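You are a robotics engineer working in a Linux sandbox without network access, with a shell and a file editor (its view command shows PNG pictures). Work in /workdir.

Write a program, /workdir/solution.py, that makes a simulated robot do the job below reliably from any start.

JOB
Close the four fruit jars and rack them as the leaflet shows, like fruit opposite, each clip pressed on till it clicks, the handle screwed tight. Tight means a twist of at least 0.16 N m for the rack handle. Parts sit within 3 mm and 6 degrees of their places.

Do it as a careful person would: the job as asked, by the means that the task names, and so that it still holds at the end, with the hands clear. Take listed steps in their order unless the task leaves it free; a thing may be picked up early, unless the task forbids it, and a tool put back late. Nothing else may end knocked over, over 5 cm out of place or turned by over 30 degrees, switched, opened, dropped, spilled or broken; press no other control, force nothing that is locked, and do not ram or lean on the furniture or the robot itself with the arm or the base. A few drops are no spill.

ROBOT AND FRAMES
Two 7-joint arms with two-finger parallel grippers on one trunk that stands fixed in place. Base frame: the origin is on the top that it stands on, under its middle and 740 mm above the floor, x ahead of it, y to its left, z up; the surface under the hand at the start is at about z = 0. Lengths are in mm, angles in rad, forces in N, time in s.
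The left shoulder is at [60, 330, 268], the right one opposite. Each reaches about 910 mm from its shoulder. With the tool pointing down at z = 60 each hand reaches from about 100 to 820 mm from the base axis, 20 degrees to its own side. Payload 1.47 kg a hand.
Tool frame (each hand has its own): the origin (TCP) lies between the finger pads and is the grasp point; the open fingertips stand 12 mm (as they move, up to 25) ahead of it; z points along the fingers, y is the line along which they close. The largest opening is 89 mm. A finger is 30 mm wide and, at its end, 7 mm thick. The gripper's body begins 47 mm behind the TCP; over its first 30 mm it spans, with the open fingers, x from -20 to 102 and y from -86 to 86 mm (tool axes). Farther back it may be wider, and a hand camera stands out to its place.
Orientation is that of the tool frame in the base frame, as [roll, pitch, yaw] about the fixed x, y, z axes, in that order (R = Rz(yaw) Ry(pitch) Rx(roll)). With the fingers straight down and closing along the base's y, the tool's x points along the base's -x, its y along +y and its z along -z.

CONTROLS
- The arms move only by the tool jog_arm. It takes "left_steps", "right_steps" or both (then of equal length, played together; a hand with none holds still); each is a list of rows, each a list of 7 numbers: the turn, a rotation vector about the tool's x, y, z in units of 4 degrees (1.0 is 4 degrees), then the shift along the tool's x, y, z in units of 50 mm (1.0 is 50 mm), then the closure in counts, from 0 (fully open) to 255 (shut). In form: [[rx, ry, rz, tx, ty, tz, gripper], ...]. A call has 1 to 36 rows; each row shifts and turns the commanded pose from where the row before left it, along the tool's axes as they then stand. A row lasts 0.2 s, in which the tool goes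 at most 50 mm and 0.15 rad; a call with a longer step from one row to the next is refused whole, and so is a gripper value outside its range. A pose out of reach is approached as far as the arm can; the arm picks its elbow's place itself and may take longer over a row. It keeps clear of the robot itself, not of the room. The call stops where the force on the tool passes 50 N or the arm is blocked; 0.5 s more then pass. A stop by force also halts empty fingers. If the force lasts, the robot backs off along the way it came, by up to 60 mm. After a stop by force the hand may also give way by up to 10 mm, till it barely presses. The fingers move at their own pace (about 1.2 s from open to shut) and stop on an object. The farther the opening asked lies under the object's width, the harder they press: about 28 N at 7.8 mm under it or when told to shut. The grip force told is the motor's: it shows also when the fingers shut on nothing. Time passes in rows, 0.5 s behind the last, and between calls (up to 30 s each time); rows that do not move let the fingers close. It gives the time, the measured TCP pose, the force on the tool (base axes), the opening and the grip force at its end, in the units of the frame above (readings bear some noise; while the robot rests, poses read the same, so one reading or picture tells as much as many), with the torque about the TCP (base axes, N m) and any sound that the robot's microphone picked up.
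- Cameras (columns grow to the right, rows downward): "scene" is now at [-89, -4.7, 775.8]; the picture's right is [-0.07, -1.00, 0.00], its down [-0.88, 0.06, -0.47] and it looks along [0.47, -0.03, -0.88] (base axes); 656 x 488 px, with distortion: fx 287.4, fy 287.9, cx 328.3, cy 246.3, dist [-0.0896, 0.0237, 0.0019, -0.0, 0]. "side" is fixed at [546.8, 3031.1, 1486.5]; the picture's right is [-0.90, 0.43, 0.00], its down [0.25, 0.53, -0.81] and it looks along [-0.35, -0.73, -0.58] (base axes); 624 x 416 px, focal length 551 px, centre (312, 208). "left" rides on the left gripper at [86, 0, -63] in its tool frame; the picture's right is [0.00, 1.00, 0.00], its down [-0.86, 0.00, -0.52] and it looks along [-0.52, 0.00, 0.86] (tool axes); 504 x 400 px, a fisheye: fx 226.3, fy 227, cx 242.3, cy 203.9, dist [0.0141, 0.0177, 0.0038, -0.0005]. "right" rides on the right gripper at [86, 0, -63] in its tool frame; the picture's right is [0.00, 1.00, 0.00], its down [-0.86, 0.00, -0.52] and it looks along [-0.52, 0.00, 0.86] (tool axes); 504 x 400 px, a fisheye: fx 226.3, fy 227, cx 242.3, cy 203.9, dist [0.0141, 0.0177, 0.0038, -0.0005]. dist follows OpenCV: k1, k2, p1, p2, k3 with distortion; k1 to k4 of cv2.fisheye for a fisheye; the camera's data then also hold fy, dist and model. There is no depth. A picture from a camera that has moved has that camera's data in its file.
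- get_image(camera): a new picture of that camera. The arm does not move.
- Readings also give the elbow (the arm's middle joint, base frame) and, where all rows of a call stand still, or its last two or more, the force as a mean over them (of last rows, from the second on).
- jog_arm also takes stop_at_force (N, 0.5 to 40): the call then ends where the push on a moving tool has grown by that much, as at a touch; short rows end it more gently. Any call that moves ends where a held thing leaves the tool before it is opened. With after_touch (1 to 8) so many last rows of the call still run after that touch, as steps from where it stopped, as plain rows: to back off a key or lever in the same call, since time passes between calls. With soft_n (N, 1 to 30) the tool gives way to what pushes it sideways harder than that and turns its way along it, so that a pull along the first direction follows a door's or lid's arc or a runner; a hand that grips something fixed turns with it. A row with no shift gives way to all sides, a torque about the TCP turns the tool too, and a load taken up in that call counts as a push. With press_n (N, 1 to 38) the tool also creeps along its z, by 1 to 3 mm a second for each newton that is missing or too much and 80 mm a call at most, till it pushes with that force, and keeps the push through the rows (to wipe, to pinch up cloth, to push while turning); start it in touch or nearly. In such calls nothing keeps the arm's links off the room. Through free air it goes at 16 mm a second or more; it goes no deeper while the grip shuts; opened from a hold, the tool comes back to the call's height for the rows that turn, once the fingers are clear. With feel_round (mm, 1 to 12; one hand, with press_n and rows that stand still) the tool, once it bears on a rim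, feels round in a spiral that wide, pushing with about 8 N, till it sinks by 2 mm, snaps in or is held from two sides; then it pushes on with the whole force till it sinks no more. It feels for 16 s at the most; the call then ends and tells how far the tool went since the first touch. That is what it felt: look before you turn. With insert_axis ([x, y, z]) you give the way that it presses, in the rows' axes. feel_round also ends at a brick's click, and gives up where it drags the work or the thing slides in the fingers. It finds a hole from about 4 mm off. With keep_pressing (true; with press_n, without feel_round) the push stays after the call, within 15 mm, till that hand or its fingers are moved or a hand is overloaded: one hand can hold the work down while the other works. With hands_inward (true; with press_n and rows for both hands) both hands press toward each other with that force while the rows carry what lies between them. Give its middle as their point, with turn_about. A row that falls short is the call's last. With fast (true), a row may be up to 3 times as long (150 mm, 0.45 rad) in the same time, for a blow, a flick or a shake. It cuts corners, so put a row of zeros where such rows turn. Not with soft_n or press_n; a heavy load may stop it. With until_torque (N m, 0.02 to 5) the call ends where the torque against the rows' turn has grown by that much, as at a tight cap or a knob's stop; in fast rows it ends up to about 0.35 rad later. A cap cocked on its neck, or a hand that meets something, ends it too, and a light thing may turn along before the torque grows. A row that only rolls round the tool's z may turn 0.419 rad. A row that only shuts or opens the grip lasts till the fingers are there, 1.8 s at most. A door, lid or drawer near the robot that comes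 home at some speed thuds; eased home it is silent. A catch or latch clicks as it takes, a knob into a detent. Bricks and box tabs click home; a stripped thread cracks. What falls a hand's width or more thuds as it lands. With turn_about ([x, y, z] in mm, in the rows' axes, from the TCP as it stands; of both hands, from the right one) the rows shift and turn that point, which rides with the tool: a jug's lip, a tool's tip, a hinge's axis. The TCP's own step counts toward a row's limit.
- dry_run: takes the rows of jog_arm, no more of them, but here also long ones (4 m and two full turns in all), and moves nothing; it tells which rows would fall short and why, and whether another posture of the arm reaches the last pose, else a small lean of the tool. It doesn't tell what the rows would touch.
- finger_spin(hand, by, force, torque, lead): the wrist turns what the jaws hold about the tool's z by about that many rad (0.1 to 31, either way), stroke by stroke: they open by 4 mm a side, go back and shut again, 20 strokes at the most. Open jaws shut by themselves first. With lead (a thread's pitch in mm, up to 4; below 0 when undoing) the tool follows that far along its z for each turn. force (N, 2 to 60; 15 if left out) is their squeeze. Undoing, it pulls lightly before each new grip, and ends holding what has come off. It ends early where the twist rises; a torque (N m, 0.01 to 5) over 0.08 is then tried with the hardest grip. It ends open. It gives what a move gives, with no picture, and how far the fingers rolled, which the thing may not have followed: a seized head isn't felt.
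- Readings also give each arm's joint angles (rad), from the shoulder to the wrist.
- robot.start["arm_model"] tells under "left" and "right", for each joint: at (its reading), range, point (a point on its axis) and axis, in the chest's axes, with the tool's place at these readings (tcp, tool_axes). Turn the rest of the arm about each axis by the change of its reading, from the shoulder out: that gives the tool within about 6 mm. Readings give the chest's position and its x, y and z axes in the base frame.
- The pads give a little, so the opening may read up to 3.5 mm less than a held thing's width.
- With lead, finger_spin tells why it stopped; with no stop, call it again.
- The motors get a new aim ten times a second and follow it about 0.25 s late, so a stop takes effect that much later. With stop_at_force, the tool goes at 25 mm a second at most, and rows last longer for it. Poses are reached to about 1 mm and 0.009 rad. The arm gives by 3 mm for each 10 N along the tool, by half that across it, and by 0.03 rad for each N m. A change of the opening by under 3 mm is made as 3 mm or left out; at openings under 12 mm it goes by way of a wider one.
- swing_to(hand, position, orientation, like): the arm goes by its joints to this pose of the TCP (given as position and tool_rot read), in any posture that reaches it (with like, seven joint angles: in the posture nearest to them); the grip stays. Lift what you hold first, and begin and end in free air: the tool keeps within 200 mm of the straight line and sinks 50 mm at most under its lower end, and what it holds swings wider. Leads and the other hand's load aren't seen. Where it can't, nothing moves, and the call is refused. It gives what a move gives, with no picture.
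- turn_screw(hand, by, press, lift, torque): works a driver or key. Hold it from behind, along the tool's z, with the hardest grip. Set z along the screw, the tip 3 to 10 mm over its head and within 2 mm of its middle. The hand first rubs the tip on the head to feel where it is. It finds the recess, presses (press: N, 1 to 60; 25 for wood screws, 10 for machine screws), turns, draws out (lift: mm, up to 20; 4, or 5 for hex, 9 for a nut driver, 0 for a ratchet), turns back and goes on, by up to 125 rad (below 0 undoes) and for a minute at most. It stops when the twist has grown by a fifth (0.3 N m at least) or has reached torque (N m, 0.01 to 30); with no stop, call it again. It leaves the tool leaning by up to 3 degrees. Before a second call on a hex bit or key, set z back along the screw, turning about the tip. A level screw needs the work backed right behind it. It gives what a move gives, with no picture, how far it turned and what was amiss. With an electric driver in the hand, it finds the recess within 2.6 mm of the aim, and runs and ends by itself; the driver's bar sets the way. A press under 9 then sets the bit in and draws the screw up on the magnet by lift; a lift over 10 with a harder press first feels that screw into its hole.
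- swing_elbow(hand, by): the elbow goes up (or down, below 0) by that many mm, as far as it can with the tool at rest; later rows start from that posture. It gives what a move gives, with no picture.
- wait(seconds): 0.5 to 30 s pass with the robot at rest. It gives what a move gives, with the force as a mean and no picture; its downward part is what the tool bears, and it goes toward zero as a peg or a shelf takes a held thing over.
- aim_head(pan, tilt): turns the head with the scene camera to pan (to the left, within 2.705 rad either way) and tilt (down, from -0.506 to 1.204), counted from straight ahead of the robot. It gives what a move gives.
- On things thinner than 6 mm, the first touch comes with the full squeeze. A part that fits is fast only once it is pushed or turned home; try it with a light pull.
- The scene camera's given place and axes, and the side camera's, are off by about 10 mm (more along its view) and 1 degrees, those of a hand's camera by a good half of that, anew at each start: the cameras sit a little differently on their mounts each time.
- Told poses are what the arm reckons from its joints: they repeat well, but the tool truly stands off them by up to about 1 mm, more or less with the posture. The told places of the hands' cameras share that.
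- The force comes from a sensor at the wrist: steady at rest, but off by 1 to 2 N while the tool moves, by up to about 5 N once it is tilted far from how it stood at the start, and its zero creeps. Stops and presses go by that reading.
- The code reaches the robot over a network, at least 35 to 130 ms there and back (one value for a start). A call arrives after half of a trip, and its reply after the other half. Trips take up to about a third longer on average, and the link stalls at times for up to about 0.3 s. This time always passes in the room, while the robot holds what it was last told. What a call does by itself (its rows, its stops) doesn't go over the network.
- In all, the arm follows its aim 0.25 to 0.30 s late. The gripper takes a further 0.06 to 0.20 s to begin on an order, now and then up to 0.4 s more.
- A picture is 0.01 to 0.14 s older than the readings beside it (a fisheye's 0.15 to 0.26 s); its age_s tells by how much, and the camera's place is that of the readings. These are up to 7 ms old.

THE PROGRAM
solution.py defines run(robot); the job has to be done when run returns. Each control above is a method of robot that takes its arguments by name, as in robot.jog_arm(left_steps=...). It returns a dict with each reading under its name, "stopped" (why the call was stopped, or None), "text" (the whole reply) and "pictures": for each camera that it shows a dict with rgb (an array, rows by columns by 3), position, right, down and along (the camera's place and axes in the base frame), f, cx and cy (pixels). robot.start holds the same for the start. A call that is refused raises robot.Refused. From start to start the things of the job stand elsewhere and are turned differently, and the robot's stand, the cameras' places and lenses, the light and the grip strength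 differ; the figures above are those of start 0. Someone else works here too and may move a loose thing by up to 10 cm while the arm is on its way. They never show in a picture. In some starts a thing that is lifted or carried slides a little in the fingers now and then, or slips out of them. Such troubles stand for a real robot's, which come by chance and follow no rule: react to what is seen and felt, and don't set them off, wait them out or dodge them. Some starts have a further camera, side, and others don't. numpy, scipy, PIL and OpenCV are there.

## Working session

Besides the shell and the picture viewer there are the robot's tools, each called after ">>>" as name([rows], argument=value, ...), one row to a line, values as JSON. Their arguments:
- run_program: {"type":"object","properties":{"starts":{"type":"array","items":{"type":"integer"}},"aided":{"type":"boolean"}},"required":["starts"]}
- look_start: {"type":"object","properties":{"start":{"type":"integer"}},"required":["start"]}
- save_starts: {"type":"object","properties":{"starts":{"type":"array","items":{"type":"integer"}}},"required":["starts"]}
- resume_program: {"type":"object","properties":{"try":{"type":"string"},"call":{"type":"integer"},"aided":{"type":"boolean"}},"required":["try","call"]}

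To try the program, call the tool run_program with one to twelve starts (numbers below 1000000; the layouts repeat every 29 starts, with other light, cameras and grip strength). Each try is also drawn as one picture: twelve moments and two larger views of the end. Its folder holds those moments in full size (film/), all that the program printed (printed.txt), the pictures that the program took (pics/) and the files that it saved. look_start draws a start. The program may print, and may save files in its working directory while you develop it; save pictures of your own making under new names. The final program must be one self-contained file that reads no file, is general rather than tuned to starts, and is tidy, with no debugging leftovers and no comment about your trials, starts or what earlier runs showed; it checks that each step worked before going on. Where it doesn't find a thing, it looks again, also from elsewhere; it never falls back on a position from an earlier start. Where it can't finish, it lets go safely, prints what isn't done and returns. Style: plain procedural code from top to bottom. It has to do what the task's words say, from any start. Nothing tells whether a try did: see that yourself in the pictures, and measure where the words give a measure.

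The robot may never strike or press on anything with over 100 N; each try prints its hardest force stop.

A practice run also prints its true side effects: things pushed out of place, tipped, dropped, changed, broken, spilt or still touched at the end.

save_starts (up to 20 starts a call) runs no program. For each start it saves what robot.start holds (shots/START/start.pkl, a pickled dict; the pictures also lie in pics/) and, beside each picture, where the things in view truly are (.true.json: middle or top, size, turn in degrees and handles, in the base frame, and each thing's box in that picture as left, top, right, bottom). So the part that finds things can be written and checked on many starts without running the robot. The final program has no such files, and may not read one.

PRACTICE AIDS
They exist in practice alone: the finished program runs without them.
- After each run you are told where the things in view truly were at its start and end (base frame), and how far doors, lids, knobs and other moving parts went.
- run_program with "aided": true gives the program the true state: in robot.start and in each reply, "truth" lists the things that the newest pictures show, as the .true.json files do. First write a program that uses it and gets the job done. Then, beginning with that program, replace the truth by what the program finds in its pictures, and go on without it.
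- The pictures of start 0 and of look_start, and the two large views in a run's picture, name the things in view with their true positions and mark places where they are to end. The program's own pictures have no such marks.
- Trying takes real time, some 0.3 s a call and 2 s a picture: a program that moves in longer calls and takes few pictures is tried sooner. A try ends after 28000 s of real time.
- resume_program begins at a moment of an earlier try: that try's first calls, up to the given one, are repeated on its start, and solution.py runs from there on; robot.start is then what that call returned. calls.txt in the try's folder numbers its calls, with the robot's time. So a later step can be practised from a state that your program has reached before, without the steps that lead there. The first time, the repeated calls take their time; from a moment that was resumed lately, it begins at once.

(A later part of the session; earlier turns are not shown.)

>>> run_program(starts=[232,233,234,235,237,238,240,243,244,246,248,249], aided=true)

```text
start 232: the program ran to its end; ended at 1269 s after 829 calls; force stops 0; side effects: none; picture: runs/051_start232/film.png
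truly, at the start (base frame, mm): preserving rack middle [414.0, -76.0, 15.0], turned -92.0 degrees; cherry jar middle [229.0, -3.0, 35.0], turned 7.0 degrees; rubber ring middle [319.0, -285.0, 18.0], turned -89.0 degrees; glass lid middle [245.0, 129.0, 7.0], turned 82.0 degrees; yellow plum jar middle [141.0, -62.0, 35.0], turned -44.0 degrees; rubber ring middle [321.0, -375.0, 18.0], turned -89.0 degrees; glass lid middle [281.0, 316.0, 7.0], turned -94.0 degrees; cherry jar middle [424.0, 327.0, 35.0], turned -137.0 degrees; rubber ring middle [409.0, -284.0, 18.0], turned -89.0 degrees; glass lid middle [368.0, 116.0, 7.0], turned 90.0 degrees; yellow plum jar middle [147.0, 145.0, 35.0], turned 39.0 degrees; rubber ring middle [411.0, -373.0, 18.0], turned -89.0 degrees; glass lid middle [390.0, 220.0, 7.0], turned -173.0 degrees; spring clip middle [598.0, -358.0, 8.0], turned 96.0 degrees; spring clip middle [504.0, -257.0, 8.0], turned -68.0 degrees; spring clip middle [426.0, -494.0, 8.0], turned -141.0 degrees
truly, at the end (base frame, mm): preserving rack middle [415.0, -76.0, 15.0], turned -92.0 degrees; cherry jar middle [370.0, -118.0, 43.0], turned 13.0 degrees; rubber ring middle [372.0, -29.0, 70.0], turned -61.0 degrees; glass lid middle [370.0, -119.0, 78.0], turned 50.0 degrees; yellow plum jar middle [458.0, -121.0, 43.0], turned -37.0 degrees; rubber ring middle [458.0, -120.0, 70.0], turned -56.0 degrees; glass lid middle [459.0, -34.0, 78.0], turned -126.0 degrees; cherry jar middle [459.0, -34.0, 43.0], turned -163.0 degrees; rubber ring middle [459.0, -34.0, 70.0], turned -81.0 degrees; glass lid middle [457.0, -120.0, 78.0], turned 79.0 degrees; yellow plum jar middle [373.0, -29.0, 43.0], turned 47.0 degrees; rubber ring middle [370.0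, -118.0, 70.0], turned -43.0 degrees; glass lid middle [372.0, -29.0, 78.0], turned -165.0 degrees; spring clip middle [373.0, -29.0, 79.0], turned -92.0 degrees; spring clip middle [459.0, -34.0, 79.0], turned -94.0 degrees; spring clip middle [458.0, -121.0, 79.0], turned -91.0 degrees
Starting a step over: the cherry doesn't let the fingers down.

start 233: the program ran to its end; ended at 1457 s after 944 calls; force stops 3, the hardest at 50 N; side effects: none; picture: runs/051_start233/film.png
truly, at the start (base frame, mm): preserving rack middle [361.0, -37.0, 15.0], turned -82.0 degrees; cherry jar middle [240.0, 125.0, 35.0], turned -94.0 degrees; rubber ring middle [175.0, -244.0, 18.0], turned -80.0 degrees; glass lid middle [176.0, 347.0, 7.0], turned -111.0 degrees; yellow plum jar middle [327.0, 132.0, 35.0], turned -77.0 degrees; rubber ring middle [190.0, -332.0, 18.0], turned -80.0 degrees; glass lid middle [351.0, 324.0, 7.0], turned -176.0 degrees; cherry jar middle [164.0, 231.0, 35.0], turned -59.0 degrees; rubber ring middle [264.0, -228.0, 18.0], turned -80.0 degrees; glass lid middle [422.0, 137.0, 7.0], turned -83.0 degrees; yellow plum jar middle [347.0, 243.0, 35.0], turned -78.0 degrees; rubber ring middle [279.0, -317.0, 18.0], turned -80.0 degrees; glass lid middle [444.0, 235.0, 7.0], turned -116.0 degrees; spring clip middle [138.0, -42.0, 8.0], turned 104.0 degrees; spring clip middle [529.0, -387.0, 8.0], turned -21.0 degrees; spring clip middle [431.0, -261.0, 8.0], turned -166.0 degrees
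truly, at the end (base frame, mm): preserving rack middle [360.0, -36.0, 15.0], turned -82.0 degrees; cherry jar middle [324.0, -86.0, 43.0], turned 164.0 degrees; rubber ring middle [313.0, 1.0, 70.0], turned -57.0 degrees; glass lid middle [399.0, 14.0, 78.0], turned -152.0 degrees; yellow plum jar middle [411.0, -75.0, 43.0], turned -80.0 degrees; rubber ring middle [411.0, -74.0, 70.0], turned -38.0 degrees; glass lid middle [313.0, 1.0, 78.0], turned 103.0 degrees; cherry jar middle [399.0, 14.0, 43.0], turned -39.0 degrees; rubber ring middle [400.0, 15.0, 70.0], turned -38.0 degrees; glass lid middle [412.0, -75.0, 78.0], turned -65.0 degrees; yellow plum jar middle [312.0, 1.0, 43.0], turned -140.0 degrees; rubber ring middle [324.0, -86.0, 70.0], turned -58.0 degrees; glass lid middle [325.0, -86.0, 78.0], turned -137.0 degrees; spring clip middle [399.0, 14.0, 79.0], turned -81.0 degrees; spring clip middle [324.0, -86.0, 79.0], turned -81.0 degrees; spring clip middle [312.0, 1.0, 79.0], turned -81.0 degrees
Starting a step over: the handle has slipped out of the fingers.
Starting a step over: the handle isn't between the fingers.

start 234: the program ran to its end; ended at 1749 s after 1336 calls; force stops 0; side effects: none; picture: runs/051_start234/film.png
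truly, at the start (base frame, mm): preserving rack middle [389.0, -290.0, 15.0], turned -90.0 degrees; cherry jar middle [155.0, 44.0, 35.0], turned 98.0 degrees; rubber ring middle [270.0, -475.0, 18.0], turned -92.0 degrees; glass lid middle [260.0, 124.0, 7.0], turned 128.0 degrees; yellow plum jar middle [469.0, -99.0, 35.0], turned -155.0 degrees; rubber ring middle [268.0, -565.0, 18.0], turned -92.0 degrees; glass lid middle [235.0, -90.0, 7.0], turned -126.0 degrees; cherry jar middle [381.0, -30.0, 35.0], turned 178.0 degrees; rubber ring middle [360.0, -477.0, 18.0], turned -92.0 degrees; glass lid middle [194.0, -265.0, 7.0], turned 65.0 degrees; yellow plum jar middle [457.0, 119.0, 35.0], turned -24.0 degrees; rubber ring middle [358.0, -567.0, 18.0], turned -92.0 degrees; glass lid middle [482.0, -5.0, 7.0], turned -47.0 degrees; spring clip middle [511.0, -377.0, 8.0], turned -101.0 degrees; spring clip middle [206.0, -369.0, 8.0], turned -151.0 degrees; spring clip middle [459.0, -507.0, 8.0], turned 93.0 degrees
truly, at the end (base frame, mm): preserving rack middle [390.0, -289.0, 15.0], turned -90.0 degrees; cherry jar middle [435.0, -246.0, 43.0], turned 24.0 degrees; rubber ring middle [435.0, -246.0, 70.0], turned -46.0 degrees; glass lid middle [436.0, -247.0, 78.0], turned 58.0 degrees; yellow plum jar middle [434.0, -334.0, 43.0], turned 134.0 degrees; rubber ring middle [347.0, -334.0, 70.0], turned -21.0 degrees; glass lid middle [347.0, -335.0, 78.0], turned -176.0 degrees; cherry jar middle [346.0, -334.0, 43.0], turned 86.0 degrees; rubber ring middle [346.0, -244.0, 70.0], turned -38.0 degrees; glass lid middle [434.0, -334.0, 78.0], turned 115.0 degrees; yellow plum jar middle [345.0, -244.0, 43.0], turned -114.0 degrees; rubber ring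 middle [434.0, -334.0, 70.0], turned -67.0 degrees; glass lid middle [345.0, -245.0, 78.0], turned -75.0 degrees; spring clip middle [345.0, -244.0, 79.0], turned 90.0 degrees; spring clip middle [435.0, -246.0, 79.0], turned -90.0 degrees; spring clip middle [346.0, -334.0, 79.0], turned 90.0 degrees
Starting a step over: the lid doesn't let the fingers down.
Starting a step over: the handle won't go down into its place.

start 235: the program ran to its end; ended at 1689 s after 1246 calls; force stops 0; side effects: none; picture: runs/051_start235/film.png
truly, at the start (base frame, mm): preserving rack middle [291.0, -286.0, 15.0], turned 94.0 degrees; cherry jar middle [352.0, -127.0, 35.0], turned -178.0 degrees; rubber ring middle [309.0, -480.0, 18.0], turned -90.0 degrees; glass lid middle [150.0, 57.0, 7.0], turned 82.0 degrees; yellow plum jar middle [488.0, -219.0, 35.0], turned -175.0 degrees; rubber ring middle [309.0, -570.0, 18.0], turned -90.0 degrees; glass lid middle [250.0, 58.0, 7.0], turned -103.0 degrees; cherry jar middle [184.0, -83.0, 35.0], turned 58.0 degrees; rubber ring middle [399.0, -480.0, 18.0], turned -90.0 degrees; glass lid middle [444.0, 72.0, 7.0], turned 111.0 degrees; yellow plum jar middle [336.0, -20.0, 35.0], turned -85.0 degrees; rubber ring middle [399.0, -570.0, 18.0], turned -90.0 degrees; glass lid middle [446.0, -44.0, 7.0], turned -157.0 degrees; spring clip middle [471.0, -338.0, 8.0], turned -29.0 degrees; spring clip middle [135.0, -456.0, 8.0], turned 93.0 degrees; spring clip middle [497.0, -548.0, 8.0], turned -160.0 degrees
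truly, at the end (base frame, mm): preserving rack middle [292.0, -285.0, 15.0], turned 94.0 degrees; cherry jar middle [251.0, -332.0, 43.0], turned 135.0 degrees; rubber ring middle [246.0, -243.0, 70.0], turned -36.0 degrees; glass lid middle [250.0, -332.0, 78.0], turned -145.0 degrees; yellow plum jar middle [338.0, -327.0, 43.0], turned -8.0 degrees; rubber ring middle [338.0, -327.0, 70.0], turned -16.0 degrees; glass lid middle [245.0, -243.0, 78.0], turned 90.0 degrees; cherry jar middle [333.0, -238.0, 43.0], turned -52.0 degrees; rubber ring middle [332.0, -238.0, 70.0], turned -58.0 degrees; glass lid middle [333.0, -239.0, 78.0], turned 85.0 degrees; yellow plum jar middle [245.0, -243.0, 43.0], turned -112.0 degrees; rubber ring middle [251.0, -332.0, 70.0], turned -36.0 degrees; glass lid middle [337.0, -328.0, 78.0], turned -143.0 degrees; spring clip middle [333.0, -238.0, 79.0], turned 94.0 degrees; spring clip middle [245.0, -243.0, 79.0], turned 93.0 degrees; spring clip middle [251.0, -332.0, 79.0], turned -87.0 degrees
Starting a step over: the plum has slipped out of the fingers.
Starting a step over: the plum isn't where it was.
Starting a step over: the handle isn't where it was.
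Starting a step over: the handle won't go down into its place.

start 237: the program ran to its end; ended at 1375 s after 932 calls; force stops 0; side effects: none; picture: runs/051_start237/film.png
truly, at the start (base frame, mm): preserving rack middle [419.0, -271.0, 15.0], turned -81.0 degrees; cherry jar middle [187.0, -86.0, 35.0], turned 178.0 degrees; rubber ring middle [309.0, -480.0, 18.0], turned -90.0 degrees; glass lid middle [197.0, 75.0, 7.0], turned 14.0 degrees; yellow plum jar middle [211.0, -424.0, 35.0], turned -60.0 degrees; rubber ring middle [309.0, -570.0, 18.0], turned -90.0 degrees; glass lid middle [313.0, 72.0, 7.0], turned -1.0 degrees; cherry jar middle [317.0, -16.0, 35.0], turned -88.0 degrees; rubber ring middle [399.0, -480.0, 18.0], turned -90.0 degrees; glass lid middle [276.0, -98.0, 7.0], turned -178.0 degrees; yellow plum jar middle [409.0, 97.0, 35.0], turned -140.0 degrees; rubber ring middle [399.0, -570.0, 18.0], turned -90.0 degrees; glass lid middle [430.0, -101.0, 7.0], turned -143.0 degrees; spring clip middle [125.0, -529.0, 8.0], turned 79.0 degrees; spring clip middle [242.0, -701.0, 8.0], turned 171.0 degrees; spring clip middle [610.0, -570.0, 8.0], turned -23.0 degrees
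truly, at the end (base frame, mm): preserving rack middle [420.0, -271.0, 15.0], turned -81.0 degrees; cherry jar middle [385.0, -321.0, 43.0], turned 56.0 degrees; rubber ring middle [458.0, -220.0, 70.0], turned -45.0 degrees; glass lid middle [458.0, -221.0, 78.0], turned -47.0 degrees; yellow plum jar middle [471.0, -307.0, 43.0], turned -20.0 degrees; rubber ring middle [385.0, -321.0, 70.0], turned -48.0 degrees; glass lid middle [370.0, -234.0, 78.0], turned -42.0 degrees; cherry jar middle [457.0, -220.0, 43.0], turned -129.0 degrees; rubber ring middle [371.0, -233.0, 70.0], turned -52.0 degrees; glass lid middle [384.0, -321.0, 78.0], turned 141.0 degrees; yellow plum jar middle [370.0, -234.0, 43.0], turned -121.0 degrees; rubber ring middle [471.0, -307.0, 70.0], turned -50.0 degrees; glass lid middle [473.0, -308.0, 78.0], turned -167.0 degrees; spring clip middle [457.0, -220.0, 79.0], turned 99.0 degrees; spring clip middle [471.0, -307.0, 79.0], turned 99.0 degrees; spring clip middle [370.0, -234.0, 79.0], turned 99.0 degrees
Starting a step over: the plum isn't where it was.

start 238: the program ran to its end; ended at 1354 s after 921 calls; force stops 0; side effects: none; picture: runs/051_start238/film.png
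truly, at the start (base frame, mm): preserving rack middle [371.0, -41.0, 15.0], turned 84.0 degrees; cherry jar middle [161.0, -48.0, 35.0], turned -130.0 degrees; rubber ring middle [259.0, -230.0, 18.0], turned -90.0 degrees; glass lid middle [195.0, 259.0, 7.0], turned 56.0 degrees; yellow plum jar middle [236.0, 161.0, 35.0], turned -57.0 degrees; rubber ring middle [259.0, -320.0, 18.0], turned -90.0 degrees; glass lid middle [443.0, 374.0, 7.0], turned 90.0 degrees; cherry jar middle [100.0, 59.0, 35.0], turned 15.0 degrees; rubber ring middle [349.0, -230.0, 18.0], turned -90.0 degrees; glass lid middle [433.0, 215.0, 7.0], turned 78.0 degrees; yellow plum jar middle [437.0, 123.0, 35.0], turned 118.0 degrees; rubber ring middle [349.0, -320.0, 18.0], turned -90.0 degrees; glass lid middle [306.0, 322.0, 7.0], turned 120.0 degrees; spring clip middle [139.0, -164.0, 8.0], turned -92.0 degrees; spring clip middle [423.0, -252.0, 8.0], turned 89.0 degrees; spring clip middle [430.0, -455.0, 8.0], turned -168.0 degrees
truly, at the end (base frame, mm): preserving rack middle [371.0, -41.0, 15.0], turned 84.0 degrees; cherry jar middle [323.0, -81.0, 43.0], turned 153.0 degrees; rubber ring middle [333.0, 8.0, 70.0], turned -48.0 degrees; glass lid middle [323.0, -81.0, 78.0], turned 0.0 degrees; yellow plum jar middle [333.0, 7.0, 43.0], turned 6.0 degrees; rubber ring middle [410.0, -89.0, 70.0], turned -64.0 degrees; glass lid middle [421.0, -2.0, 78.0], turned 56.0 degrees; cherry jar middle [420.0, -3.0, 43.0], turned -1.0 degrees; rubber ring middle [421.0, -3.0, 70.0], turned -63.0 degrees; glass lid middle [410.0, -89.0, 78.0], turned 48.0 degrees; yellow plum jar middle [410.0, -89.0, 43.0], turned 121.0 degrees; rubber ring middle [323.0, -81.0, 70.0],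 turned -45.0 degrees; glass lid middle [333.0, 8.0, 78.0], turned 42.0 degrees; spring clip middle [420.0, -3.0, 79.0], turned -96.0 degrees; spring clip middle [333.0, 7.0, 79.0], turned -96.0 degrees; spring clip middle [410.0, -89.0, 79.0], turned 83.0 degrees
Starting a step over: the cherry isn't between the fingers.
Starting a step over: the ring doesn't sit right.

start 240: the program ran to its end; ended at 1587 s after 1025 calls; force stops 0; side effects: none; picture: runs/051_start240/film.png
truly, at the start (base frame, mm): preserving rack middle [300.0, -46.0, 15.0], turned 10.0 degrees; cherry jar middle [111.0, 67.0, 35.0], turned 52.0 degrees; rubber ring middle [226.0, -267.0, 18.0], turned -84.0 degrees; glass lid middle [421.0, 195.0, 7.0], turned -88.0 degrees; yellow plum jar middle [296.0, 167.0, 35.0], turned -68.0 degrees; rubber ring middle [236.0, -356.0, 18.0], turned -84.0 degrees; glass lid middle [256.0, 334.0, 7.0], turned -163.0 degrees; cherry jar middle [63.0, 217.0, 35.0], turned -77.0 degrees; rubber ring middle [316.0, -258.0, 18.0], turned -84.0 degrees; glass lid middle [391.0, 111.0, 7.0], turned -90.0 degrees; yellow plum jar middle [345.0, 303.0, 35.0], turned 3.0 degrees; rubber ring middle [325.0, -347.0, 18.0], turned -84.0 degrees; glass lid middle [431.0, 326.0, 7.0], turned 41.0 degrees; spring clip middle [461.0, 71.0, 8.0], turned -93.0 degrees; spring clip middle [462.0, -142.0, 8.0], turned -93.0 degrees; spring clip middle [489.0, -319.0, 8.0], turned 138.0 degrees
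truly, at the end (base frame, mm): preserving rack middle [300.0, -45.0, 15.0], turned 10.0 degrees; cherry jar middle [264.0, -95.0, 43.0], turned 152.0 degrees; rubber ring middle [250.0, -9.0, 70.0], turned -62.0 degrees; glass lid middle [265.0, -95.0, 78.0], turned -88.0 degrees; yellow plum jar middle [351.0, -81.0, 43.0], turned -129.0 degrees; rubber ring middle [351.0, -80.0, 70.0], turned -62.0 degrees; glass lid middle [337.0, 5.0, 78.0], turned 156.0 degrees; cherry jar middle [337.0, 5.0, 43.0], turned 63.0 degrees; rubber ring middle [337.0, 5.0, 70.0], turned -64.0 degrees; glass lid middle [350.0, -81.0, 78.0], turned -71.0 degrees; yellow plum jar middle [249.0, -9.0, 43.0], turned -97.0 degrees; rubber ring middle [265.0, -95.0, 70.0], turned -82.0 degrees; glass lid middle [250.0, -8.0, 78.0], turned 0.0 degrees; spring clip middle [351.0, -81.0, 79.0], turned -81.0 degrees; spring clip middle [337.0, 5.0, 79.0], turned -80.0 degrees; spring clip middle [249.0, -9.0, 79.0], turned 99.0 degrees
Starting a step over: the cherry isn't where it was.
Starting a step over: the plum doesn't let the fingers down.
Starting a step over: the handle isn't where it was.

start 243: the program ran to its end; ended at 2340 s after 1439 calls; force stops 0; side effects: none; picture: runs/051_start243/film.png
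truly, at the start (base frame, mm): preserving rack middle [418.0, -109.0, 15.0], turned -92.0 degrees; cherry jar middle [235.0, -23.0, 35.0], turned 0.0 degrees; rubber ring middle [296.0, -296.0, 18.0], turned -88.0 degrees; glass lid middle [242.0, 313.0, 7.0], turned 71.0 degrees; yellow plum jar middle [357.0, 61.0, 35.0], turned -96.0 degrees; rubber ring middle [299.0, -386.0, 18.0], turned -88.0 degrees; glass lid middle [454.0, 303.0, 7.0], turned -176.0 degrees; cherry jar middle [143.0, 233.0, 35.0], turned -32.0 degrees; rubber ring middle [385.0, -293.0, 18.0], turned -88.0 degrees; glass lid middle [460.0, 83.0, 7.0], turned 88.0 degrees; yellow plum jar middle [349.0, 187.0, 35.0], turned 154.0 degrees; rubber ring middle [389.0, -383.0, 18.0], turned -88.0 degrees; glass lid middle [433.0, 187.0, 7.0], turned -91.0 degrees; spring clip middle [499.0, -370.0, 8.0], turned -143.0 degrees; spring clip middle [205.0, -274.0, 8.0], turned -76.0 degrees; spring clip middle [478.0, -474.0, 8.0], turned -68.0 degrees
truly, at the end (base frame, mm): preserving rack middle [418.0, -109.0, 15.0], turned -92.0 degrees; cherry jar middle [374.0, -151.0, 43.0], turned -51.0 degrees; rubber ring middle [375.0, -63.0, 70.0], turned -59.0 degrees; glass lid middle [465.0, -68.0, 78.0], turned 39.0 degrees; yellow plum jar middle [461.0, -155.0, 43.0], turned -68.0 degrees; rubber ring middle [460.0, -155.0, 70.0], turned -61.0 degrees; glass lid middle [375.0, -63.0, 78.0], turned 153.0 degrees; cherry jar middle [465.0, -67.0, 43.0], turned -69.0 degrees; rubber ring middle [465.0, -67.0, 70.0], turned -57.0 degrees; glass lid middle [460.0, -156.0, 78.0], turned 76.0 degrees; yellow plum jar middle [375.0, -63.0, 43.0], turned 161.0 degrees; rubber ring middle [373.0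, -151.0, 70.0], turned -57.0 degrees; glass lid middle [372.0, -151.0, 78.0], turned -105.0 degrees; spring clip middle [375.0, -63.0, 79.0], turned 87.0 degrees; spring clip middle [465.0, -67.0, 79.0], turned -92.0 degrees; spring clip middle [374.0, -151.0, 79.0], turned 87.0 degrees
Starting a step over: the cherry has slipped out of the fingers.
Starting a step over: the clip has slipped out of the fingers.
Starting a step over: no clip is to be seen.
Starting a step over: no clip is to be seen.
Starting a step over: the clip isn't between the fingers.
Starting a step over: the clip isn't between the fingers.
Starting a step over: the clip isn't between the fingers.
Starting a step over: no hand can take the clip.
Starting a step over: no hand can take the clip.
Starting a step over: the clip isn't between the fingers.
Not done: 1 of the clips not in place.
Not done: the handle not screwed tight.

start 244: the program ran to its end; ended at 1265 s after 833 calls; force stops 0; side effects: none; picture: runs/051_start244/film.png
truly, at the start (base frame, mm): preserving rack middle [382.0, -304.0, 15.0], turned -89.0 degrees; cherry jar middle [170.0, -300.0, 35.0], turned -8.0 degrees; rubber ring middle [309.0, -480.0, 18.0], turned -90.0 degrees; glass lid middle [335.0, -91.0, 7.0], turned 165.0 degrees; yellow plum jar middle [149.0, -16.0, 35.0], turned -42.0 degrees; rubber ring middle [309.0, -570.0, 18.0], turned -90.0 degrees; glass lid middle [450.0, 92.0, 7.0], turned -117.0 degrees; cherry jar middle [279.0, 172.0, 35.0], turned 133.0 degrees; rubber ring middle [399.0, -480.0, 18.0], turned -90.0 degrees; glass lid middle [495.0, -85.0, 7.0], turned 90.0 degrees; yellow plum jar middle [299.0, 15.0, 35.0], turned 64.0 degrees; rubber ring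 middle [399.0, -570.0, 18.0], turned -90.0 degrees; glass lid middle [210.0, -127.0, 7.0], turned -141.0 degrees; spring clip middle [505.0, -573.0, 8.0], turned 148.0 degrees; spring clip middle [502.0, -458.0, 8.0], turned -126.0 degrees; spring clip middle [106.0, -449.0, 8.0], turned 0.0 degrees
truly, at the end (base frame, mm): preserving rack middle [382.0, -304.0, 15.0], turned -89.0 degrees; cherry jar middle [339.0, -349.0, 43.0], turned -117.0 degrees; rubber ring middle [338.0, -259.0, 70.0], turned -60.0 degrees; glass lid middle [339.0, -349.0, 78.0], turned 116.0 degrees; yellow plum jar middle [427.0, -348.0, 43.0], turned -112.0 degrees; rubber ring middle [427.0, -347.0, 70.0], turned -59.0 degrees; glass lid middle [423.0, -260.0, 78.0], turned -146.0 degrees; cherry jar middle [424.0, -260.0, 43.0], turned -96.0 degrees; rubber ring middle [424.0, -260.0, 70.0], turned -60.0 degrees; glass lid middle [339.0, -260.0, 78.0], turned 80.0 degrees; yellow plum jar middle [338.0, -260.0, 43.0], turned -5.0 degrees; rubber ring middle [339.0, -348.0, 70.0], turned -41.0 degrees; glass lid middle [428.0, -348.0, 78.0], turned 170.0 degrees; spring clip middle [339.0, -349.0, 79.0], turned 91.0 degrees; spring clip middle [424.0, -260.0, 79.0], turned 92.0 degrees; spring clip middle [338.0, -260.0, 79.0], turned 92.0 degrees
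Starting a step over: the cherry isn't where it was.

start 246: the program ran to its end; ended at 1501 s after 1056 calls; force stops 0; side effects: none; picture: runs/051_start246/film.png
truly, at the start (base frame, mm): preserving rack middle [426.0, -86.0, 15.0], turned -88.0 degrees; cherry jar middle [245.0, 99.0, 35.0], turned -115.0 degrees; rubber ring middle [309.0, -280.0, 18.0], turned -90.0 degrees; glass lid middle [325.0, 252.0, 7.0], turned -168.0 degrees; yellow plum jar middle [254.0, -32.0, 35.0], turned 52.0 degrees; rubber ring middle [309.0, -370.0, 18.0], turned -90.0 degrees; glass lid middle [422.0, 294.0, 7.0], turned 5.0 degrees; cherry jar middle [142.0, 185.0, 35.0], turned 172.0 degrees; rubber ring middle [399.0, -280.0, 18.0], turned -90.0 degrees; glass lid middle [494.0, 90.0, 7.0], turned -91.0 degrees; yellow plum jar middle [385.0, 130.0, 35.0], turned -26.0 degrees; rubber ring middle [399.0, -370.0, 18.0], turned -90.0 degrees; glass lid middle [495.0, 203.0, 7.0], turned -104.0 degrees; spring clip middle [609.0, -417.0, 8.0], turned -115.0 degrees; spring clip middle [498.0, -356.0, 8.0], turned -22.0 degrees; spring clip middle [192.0, -324.0, 8.0], turned -85.0 degrees
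truly, at the end (base frame, mm): preserving rack middle [427.0, -86.0, 15.0], turned -88.0 degrees; cherry jar middle [385.0, -131.0, 43.0], turned 155.0 degrees; rubber ring middle [470.0, -40.0, 70.0], turned -57.0 degrees; glass lid middle [382.0, -44.0, 78.0], turned 149.0 degrees; yellow plum jar middle [472.0, -129.0, 43.0], turned 61.0 degrees; rubber ring middle [385.0, -131.0, 70.0], turned -62.0 degrees; glass lid middle [469.0, -41.0, 78.0], turned -22.0 degrees; cherry jar middle [469.0, -40.0, 43.0], turned 84.0 degrees; rubber ring middle [382.0, -43.0, 70.0], turned -52.0 degrees; glass lid middle [471.0, -129.0, 78.0], turned -102.0 degrees; yellow plum jar middle [383.0, -43.0, 43.0], turned 46.0 degrees; rubber ring middle [472.0, -128.0, 70.0], turned -62.0 degrees; glass lid middle [384.0, -130.0, 78.0], turned -149.0 degrees; spring clip middle [385.0, -131.0, 79.0], turned 91.0 degrees; spring clip middle [383.0, -43.0, 79.0], turned 93.0 degrees; spring clip middle [469.0, -40.0, 79.0], turned -88.0 degrees
Starting a step over: the handle has slipped out of the fingers.
Starting a step over: the handle isn't where it was.
Starting a step over: the handle has slipped out of the fingers.
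Starting a step over: the handle has slipped out of the fingers.

start 248: the program ran to its end; ended at 1247 s after 849 calls; force stops 0; side effects: none; picture: runs/051_start248/film.png
truly, at the start (base frame, mm): preserving rack middle [234.0, -94.0, 15.0], turned 9.0 degrees; cherry jar middle [326.0, 172.0, 35.0], turned -75.0 degrees; rubber ring middle [309.0, -280.0, 18.0], turned -90.0 degrees; glass lid middle [156.0, 265.0, 7.0], turned -77.0 degrees; yellow plum jar middle [306.0, 79.0, 35.0], turned -121.0 degrees; rubber ring middle [309.0, -370.0, 18.0], turned -90.0 degrees; glass lid middle [471.0, 151.0, 7.0], turned 117.0 degrees; cherry jar middle [461.0, 298.0, 35.0], turned 157.0 degrees; rubber ring middle [399.0, -280.0, 18.0], turned -90.0 degrees; glass lid middle [439.0, -155.0, 7.0], turned 163.0 degrees; yellow plum jar middle [363.0, 296.0, 35.0], turned 148.0 degrees; rubber ring middle [399.0, -370.0, 18.0], turned -90.0 degrees; glass lid middle [130.0, 140.0, 7.0], turned 151.0 degrees; spring clip middle [492.0, -281.0, 8.0], turned -121.0 degrees; spring clip middle [612.0, -384.0, 8.0], turned -40.0 degrees; spring clip middle [497.0, -407.0, 8.0], turned -132.0 degrees
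truly, at the end (base frame, mm): preserving rack middle [234.0, -93.0, 15.0], turned 9.0 degrees; cherry jar middle [198.0, -144.0, 43.0], turned -35.0 degrees; rubber ring middle [271.0, -44.0, 70.0], turned -48.0 degrees; glass lid middle [271.0, -44.0, 78.0], turned -18.0 degrees; yellow plum jar middle [283.0, -130.0, 43.0], turned -81.0 degrees; rubber ring middle [198.0, -145.0, 70.0], turned 10.0 degrees; glass lid middle [184.0, -57.0, 78.0], turned 115.0 degrees; cherry jar middle [271.0, -44.0, 43.0], turned 38.0 degrees; rubber ring middle [185.0, -57.0, 70.0], turned -70.0 degrees; glass lid middle [284.0, -130.0, 78.0], turned 141.0 degrees; yellow plum jar middle [185.0, -57.0, 43.0], turned -134.0 degrees; rubber ring middle [283.0, -130.0, 70.0], turned -48.0 degrees; glass lid middle [197.0, -145.0, 78.0], turned 133.0 degrees; spring clip middle [185.0, -57.0, 79.0], turned -81.0 degrees; spring clip middle [198.0, -144.0, 79.0], turned 100.0 degrees; spring clip middle [283.0, -130.0, 79.0], turned 99.0 degrees

start 249: the program ran to its end; ended at 1203 s after 760 calls; force stops 0; side effects: none; picture: runs/051_start249/film.png
truly, at the start (base frame, mm): preserving rack middle [331.0, -48.0, 15.0], turned -87.0 degrees; cherry jar middle [302.0, 215.0, 35.0], turned 15.0 degrees; rubber ring middle [210.0, -270.0, 18.0], turned -80.0 degrees; glass lid middle [175.0, 342.0, 7.0], turned -16.0 degrees; yellow plum jar middle [516.0, 218.0, 35.0], turned -13.0 degrees; rubber ring middle [225.0, -358.0, 18.0], turned -80.0 degrees; glass lid middle [291.0, 113.0, 7.0], turned -157.0 degrees; cherry jar middle [144.0, -36.0, 35.0], turned -85.0 degrees; rubber ring middle [299.0, -255.0, 18.0], turned -80.0 degrees;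 glass lid middle [156.0, 86.0, 7.0], turned -44.0 degrees; yellow plum jar middle [201.0, 232.0, 35.0], turned -172.0 degrees; rubber ring middle [314.0, -343.0, 18.0], turned -80.0 degrees; glass lid middle [421.0, 222.0, 7.0], turned -165.0 degrees; spring clip middle [443.0, -177.0, 21.0], turned -4.0 degrees; spring clip middle [416.0, -248.0, 21.0], turned -21.0 degrees; spring clip middle [439.0, -399.0, 8.0], turned -6.0 degrees
truly, at the end (base frame, mm): preserving rack middle [331.0, -48.0, 15.0], turned -87.0 degrees; cherry jar middle [373.0, -3.0, 43.0], turned -33.0 degrees; rubber ring middle [287.0, -6.0, 70.0], turned -65.0 degrees; glass lid middle [372.0, -4.0, 78.0], turned -64.0 degrees; yellow plum jar middle [377.0, -89.0, 43.0], turned -41.0 degrees; rubber ring middle [376.0, -89.0, 70.0], turned -51.0 degrees; glass lid middle [287.0, -93.0, 78.0], turned -145.0 degrees; cherry jar middle [288.0, -93.0, 43.0], turned -153.0 degrees; rubber ring middle [372.0, -4.0, 70.0], turned -55.0 degrees; glass lid middle [376.0, -89.0, 78.0], turned -13.0 degrees; yellow plum jar middle [286.0, -6.0, 43.0], turned -119.0 degrees; rubber ring middle [287.0, -93.0, 70.0], turned -65.0 degrees; glass lid middle [287.0, -6.0, 78.0], turned 148.0 degrees; spring clip middle [373.0, -3.0, 79.0], turned 92.0 degrees; spring clip middle [286.0, -6.0, 79.0], turned -88.0 degrees; spring clip middle [377.0, -89.0, 79.0], turned 91.0 degrees
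```

```bash
cd /workdir; sed -n '/clip has slipped/,$p' runs/051_start243/trace.txt | grep -v "^   ~" | grep -v "None) \[" | cut -c1-170 | head -40;  grep -B6 "RETRY the clip has slipped" runs/051_start243/trace.txt | cut -c1-170; echo; grep -B3 -A3 "^   !.*force" runs/051_start233/trace.txt | cut -c1-220 | head -40
```

```text
943 RETRY the clip has slipped out of the fingers
976 v81 note_clips [{clip [472.5 -477.0 0.0] yaw: 112.39 way: lying s0.55}] [9.2s]
976 v81 search_near ([416.9 167.8 111.4] [{clip [472.5 -477.0 0.0] yaw: 112.39 way: lying s0.55}]) [9.9s]
976 v81 plan_pick (clip False (right {size: 64.4 opening: 78 cost: 4.4} tilt 15)) [0.7s]
1004 v82 see_again ({clip [472.5 -477.0 0.0] yaw: 112.39 way: lying s0.55} -> {clip [472.3 -476.9 0.0] yaw: 112.1 way: lying s0.62}) [0.0s]
1017 v82 pick ({clip size: 64.4 opening: 78 [15.3 -0.5 12.7]} 64.4) [0.3s]
1036 v82 touch_down ([394.1 98.3 8.0] high 0.0) [0.1s]
1040 v82 plan_pick (clip True (right {size: 64.4 opening: 78 cost: 3.2} tilt 30)) [0.6s]
1050 v83 see_again ({clip [376.6 76.0 0.0] yaw: -217.72 way: lying} -> {clip [375.0 74.6 0.0] yaw: -218.01 way: lying s0.54}) [0.0s]
1062 v83 pick ({clip size: 64.4 opening: 78 [-11.5 0.8 27.9]} 64.4) [0.5s]
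1081 v83 touch_down ([380.0 80.0 0.0] high 1.56) [0.0s]
1085 v83 plan_pick (clip True (right {size: 14.8 opening: 28 cost: 1.59} tilt 0)) [0.1s]
1089 v84 see_again ({clip [380.4 80.1 0.0] yaw: -150.06 way: standing} -> {clip [382.0 80.9 0.0] yaw: -150.44 way: standing s0.45}) [0.0s]
1101 v84 pick ({clip size: 14.8 opening: 28 [0.0 0.0 54.0]} 14.8) [0.2s]
1106 v85 see_rack (True {rack [418.3 -109.7 0.0] yaw: -2.46}) [0.3s]
1113 v85 touch_down ([372.8 -152.1 59.4] high 1.06) [0.0s]
   ! 1121.6 traced/add_clip/press_home/shift/glide snap 
1122 v85 press_home (25.9 [374.2 -150.7 113.1]) [0.1s]
== ck17 1126.2 advance [4, 4, 4, 3]
1157 v94 note_clips [] [5.8s]
1195 v103 note_clips [] [23.1s]
1263 v112 note_clips [] [23.7s]
1263 RETRY no clip is to be seen
1328 v121 note_clips [] [5.7s]
1369 v130 note_clips [] [23.6s]
1436 v139 note_clips [] [26.0s]
1436 RETRY no clip is to be seen
1504 v148 note_clips [] [6.0s]
1541 v157 note_clips [] [25.2s]
1608 v166 note_clips [{clip [379.0 383.4 16.0] yaw: 1.01 way: upturned s0.34}] [25.9s]
1608 v166 plan_pick (clip False (left {size: 64.4 opening: 76 cost: 2.88 yaw: 181.01} tilt 30)) [0.5s]
1643 v167 see_again ({clip [379.0 383.4 16.0] yaw: 1.01 way: upturned s0.34} -> {clip [378.9 384.6 16.0] yaw: -0.19 way: upturned s0.23}) [0.0s]
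1655 pick TROUBLE the clip isn't between the fingers
1655 RETRY the clip isn't between the fingers
1675 v170 note_clips [] [9.9s]
1675 v170 search_near ([378.9 384.6 16.0] []) [11.2s]
1725 v179 note_clips [] [6.1s]
1765 v188 note_clips [] [24.6s]
1832 v197 note_clips [{clip [358.8 383.5 16.0] yaw: 0.1 way: upturned s0.33}] [25.3s]
1832 v197 plan_pick (clip False (left {size: 64.4 opening: 76 cost: 4.57 yaw: 180.1} tilt 30)) [1.0s]
911 v77 touch_down ([397.6 94.9 8.0] high 1.6) [0.0s]
914 v77 plan_pick (clip True (right {size: 64.4 opening: 78 cost: 3.0} tilt 22)) [0.7s]
   ~ 920.9 right [0.9, 0.1, 0.0, 2.47, -0.37, 0.21, -2.6] [0.78, 0.1, 0.12, 2.47, -0.4, 0.22, -2.58]
921 v78 see_again ({clip [375.5 76.1 0.0] yaw: -229.56 way: lying} -> {clip [372.0 73.7 0.0] yaw: -229.85 way: lying s0.58}) [0.0s]
932 v78 pick ({clip size: 64.4 opening: 78 [-15.3 0.5 24.9]} 64.4) [0.2s]
   ! 942.1 traced/add_clip/fetch/set_down/carry_to/carry_to/hover_at/travel thud 
943 RETRY the clip has slipped out of the fingers

1091 v81 search_near ([214.5 -349.9 65.2] [{handle [304.7 -441.2 13.8] s0.84}]) [1.6s]
1091 v81 plan_pick (handle True (right {size: 10 opening: 22 cost: 7.59} tilt 3)) [6.4s]
   ~ 1102.6 right [-0.88, -0.69, 0.5, 2.9, 0.38, 0.96, -0.26] [-0.79, -0.78, 0.43, 2.87, 0.35, 1.1, -0.71]
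   ! 1102.6 traced/add_handle/start_handle/fetch/pick/pick/aim_at/hover_at/travel None stopped (right hand): the force on the tool passed its limit at 50 N (the readings are from after the stop); t
   ! 1104.0 traced/add_handle/start_handle/fetch/pick/pick/aim_at/hover_at/travel None stopped (right hand): the force on the tool passed its limit at 50 N (the readings are from after the stop); t
1105 v82 see_again ({handle [304.7 -441.2 13.8] s0.84} -> {handle [304.7 -441.2 13.8] s0.84}) [0.0s]
   ! 1116.8 traced/add_handle/start_handle/fetch/pick/pick/grip None stopped in row 1 (right hand): the force on the tool passed its limit at 50 N (the readings are from after the
1118 pick TROUBLE the handle isn't between the fingers
1118 RETRY the handle isn't between the fingers
   ~ 1130.7 right [-0.1, -0.04, 0.0, 2.07, -0.15, 1.43, -0.41] [-0.21, -0.03, 0.11, 2.07, -0.14, 1.43, -0.41]
```

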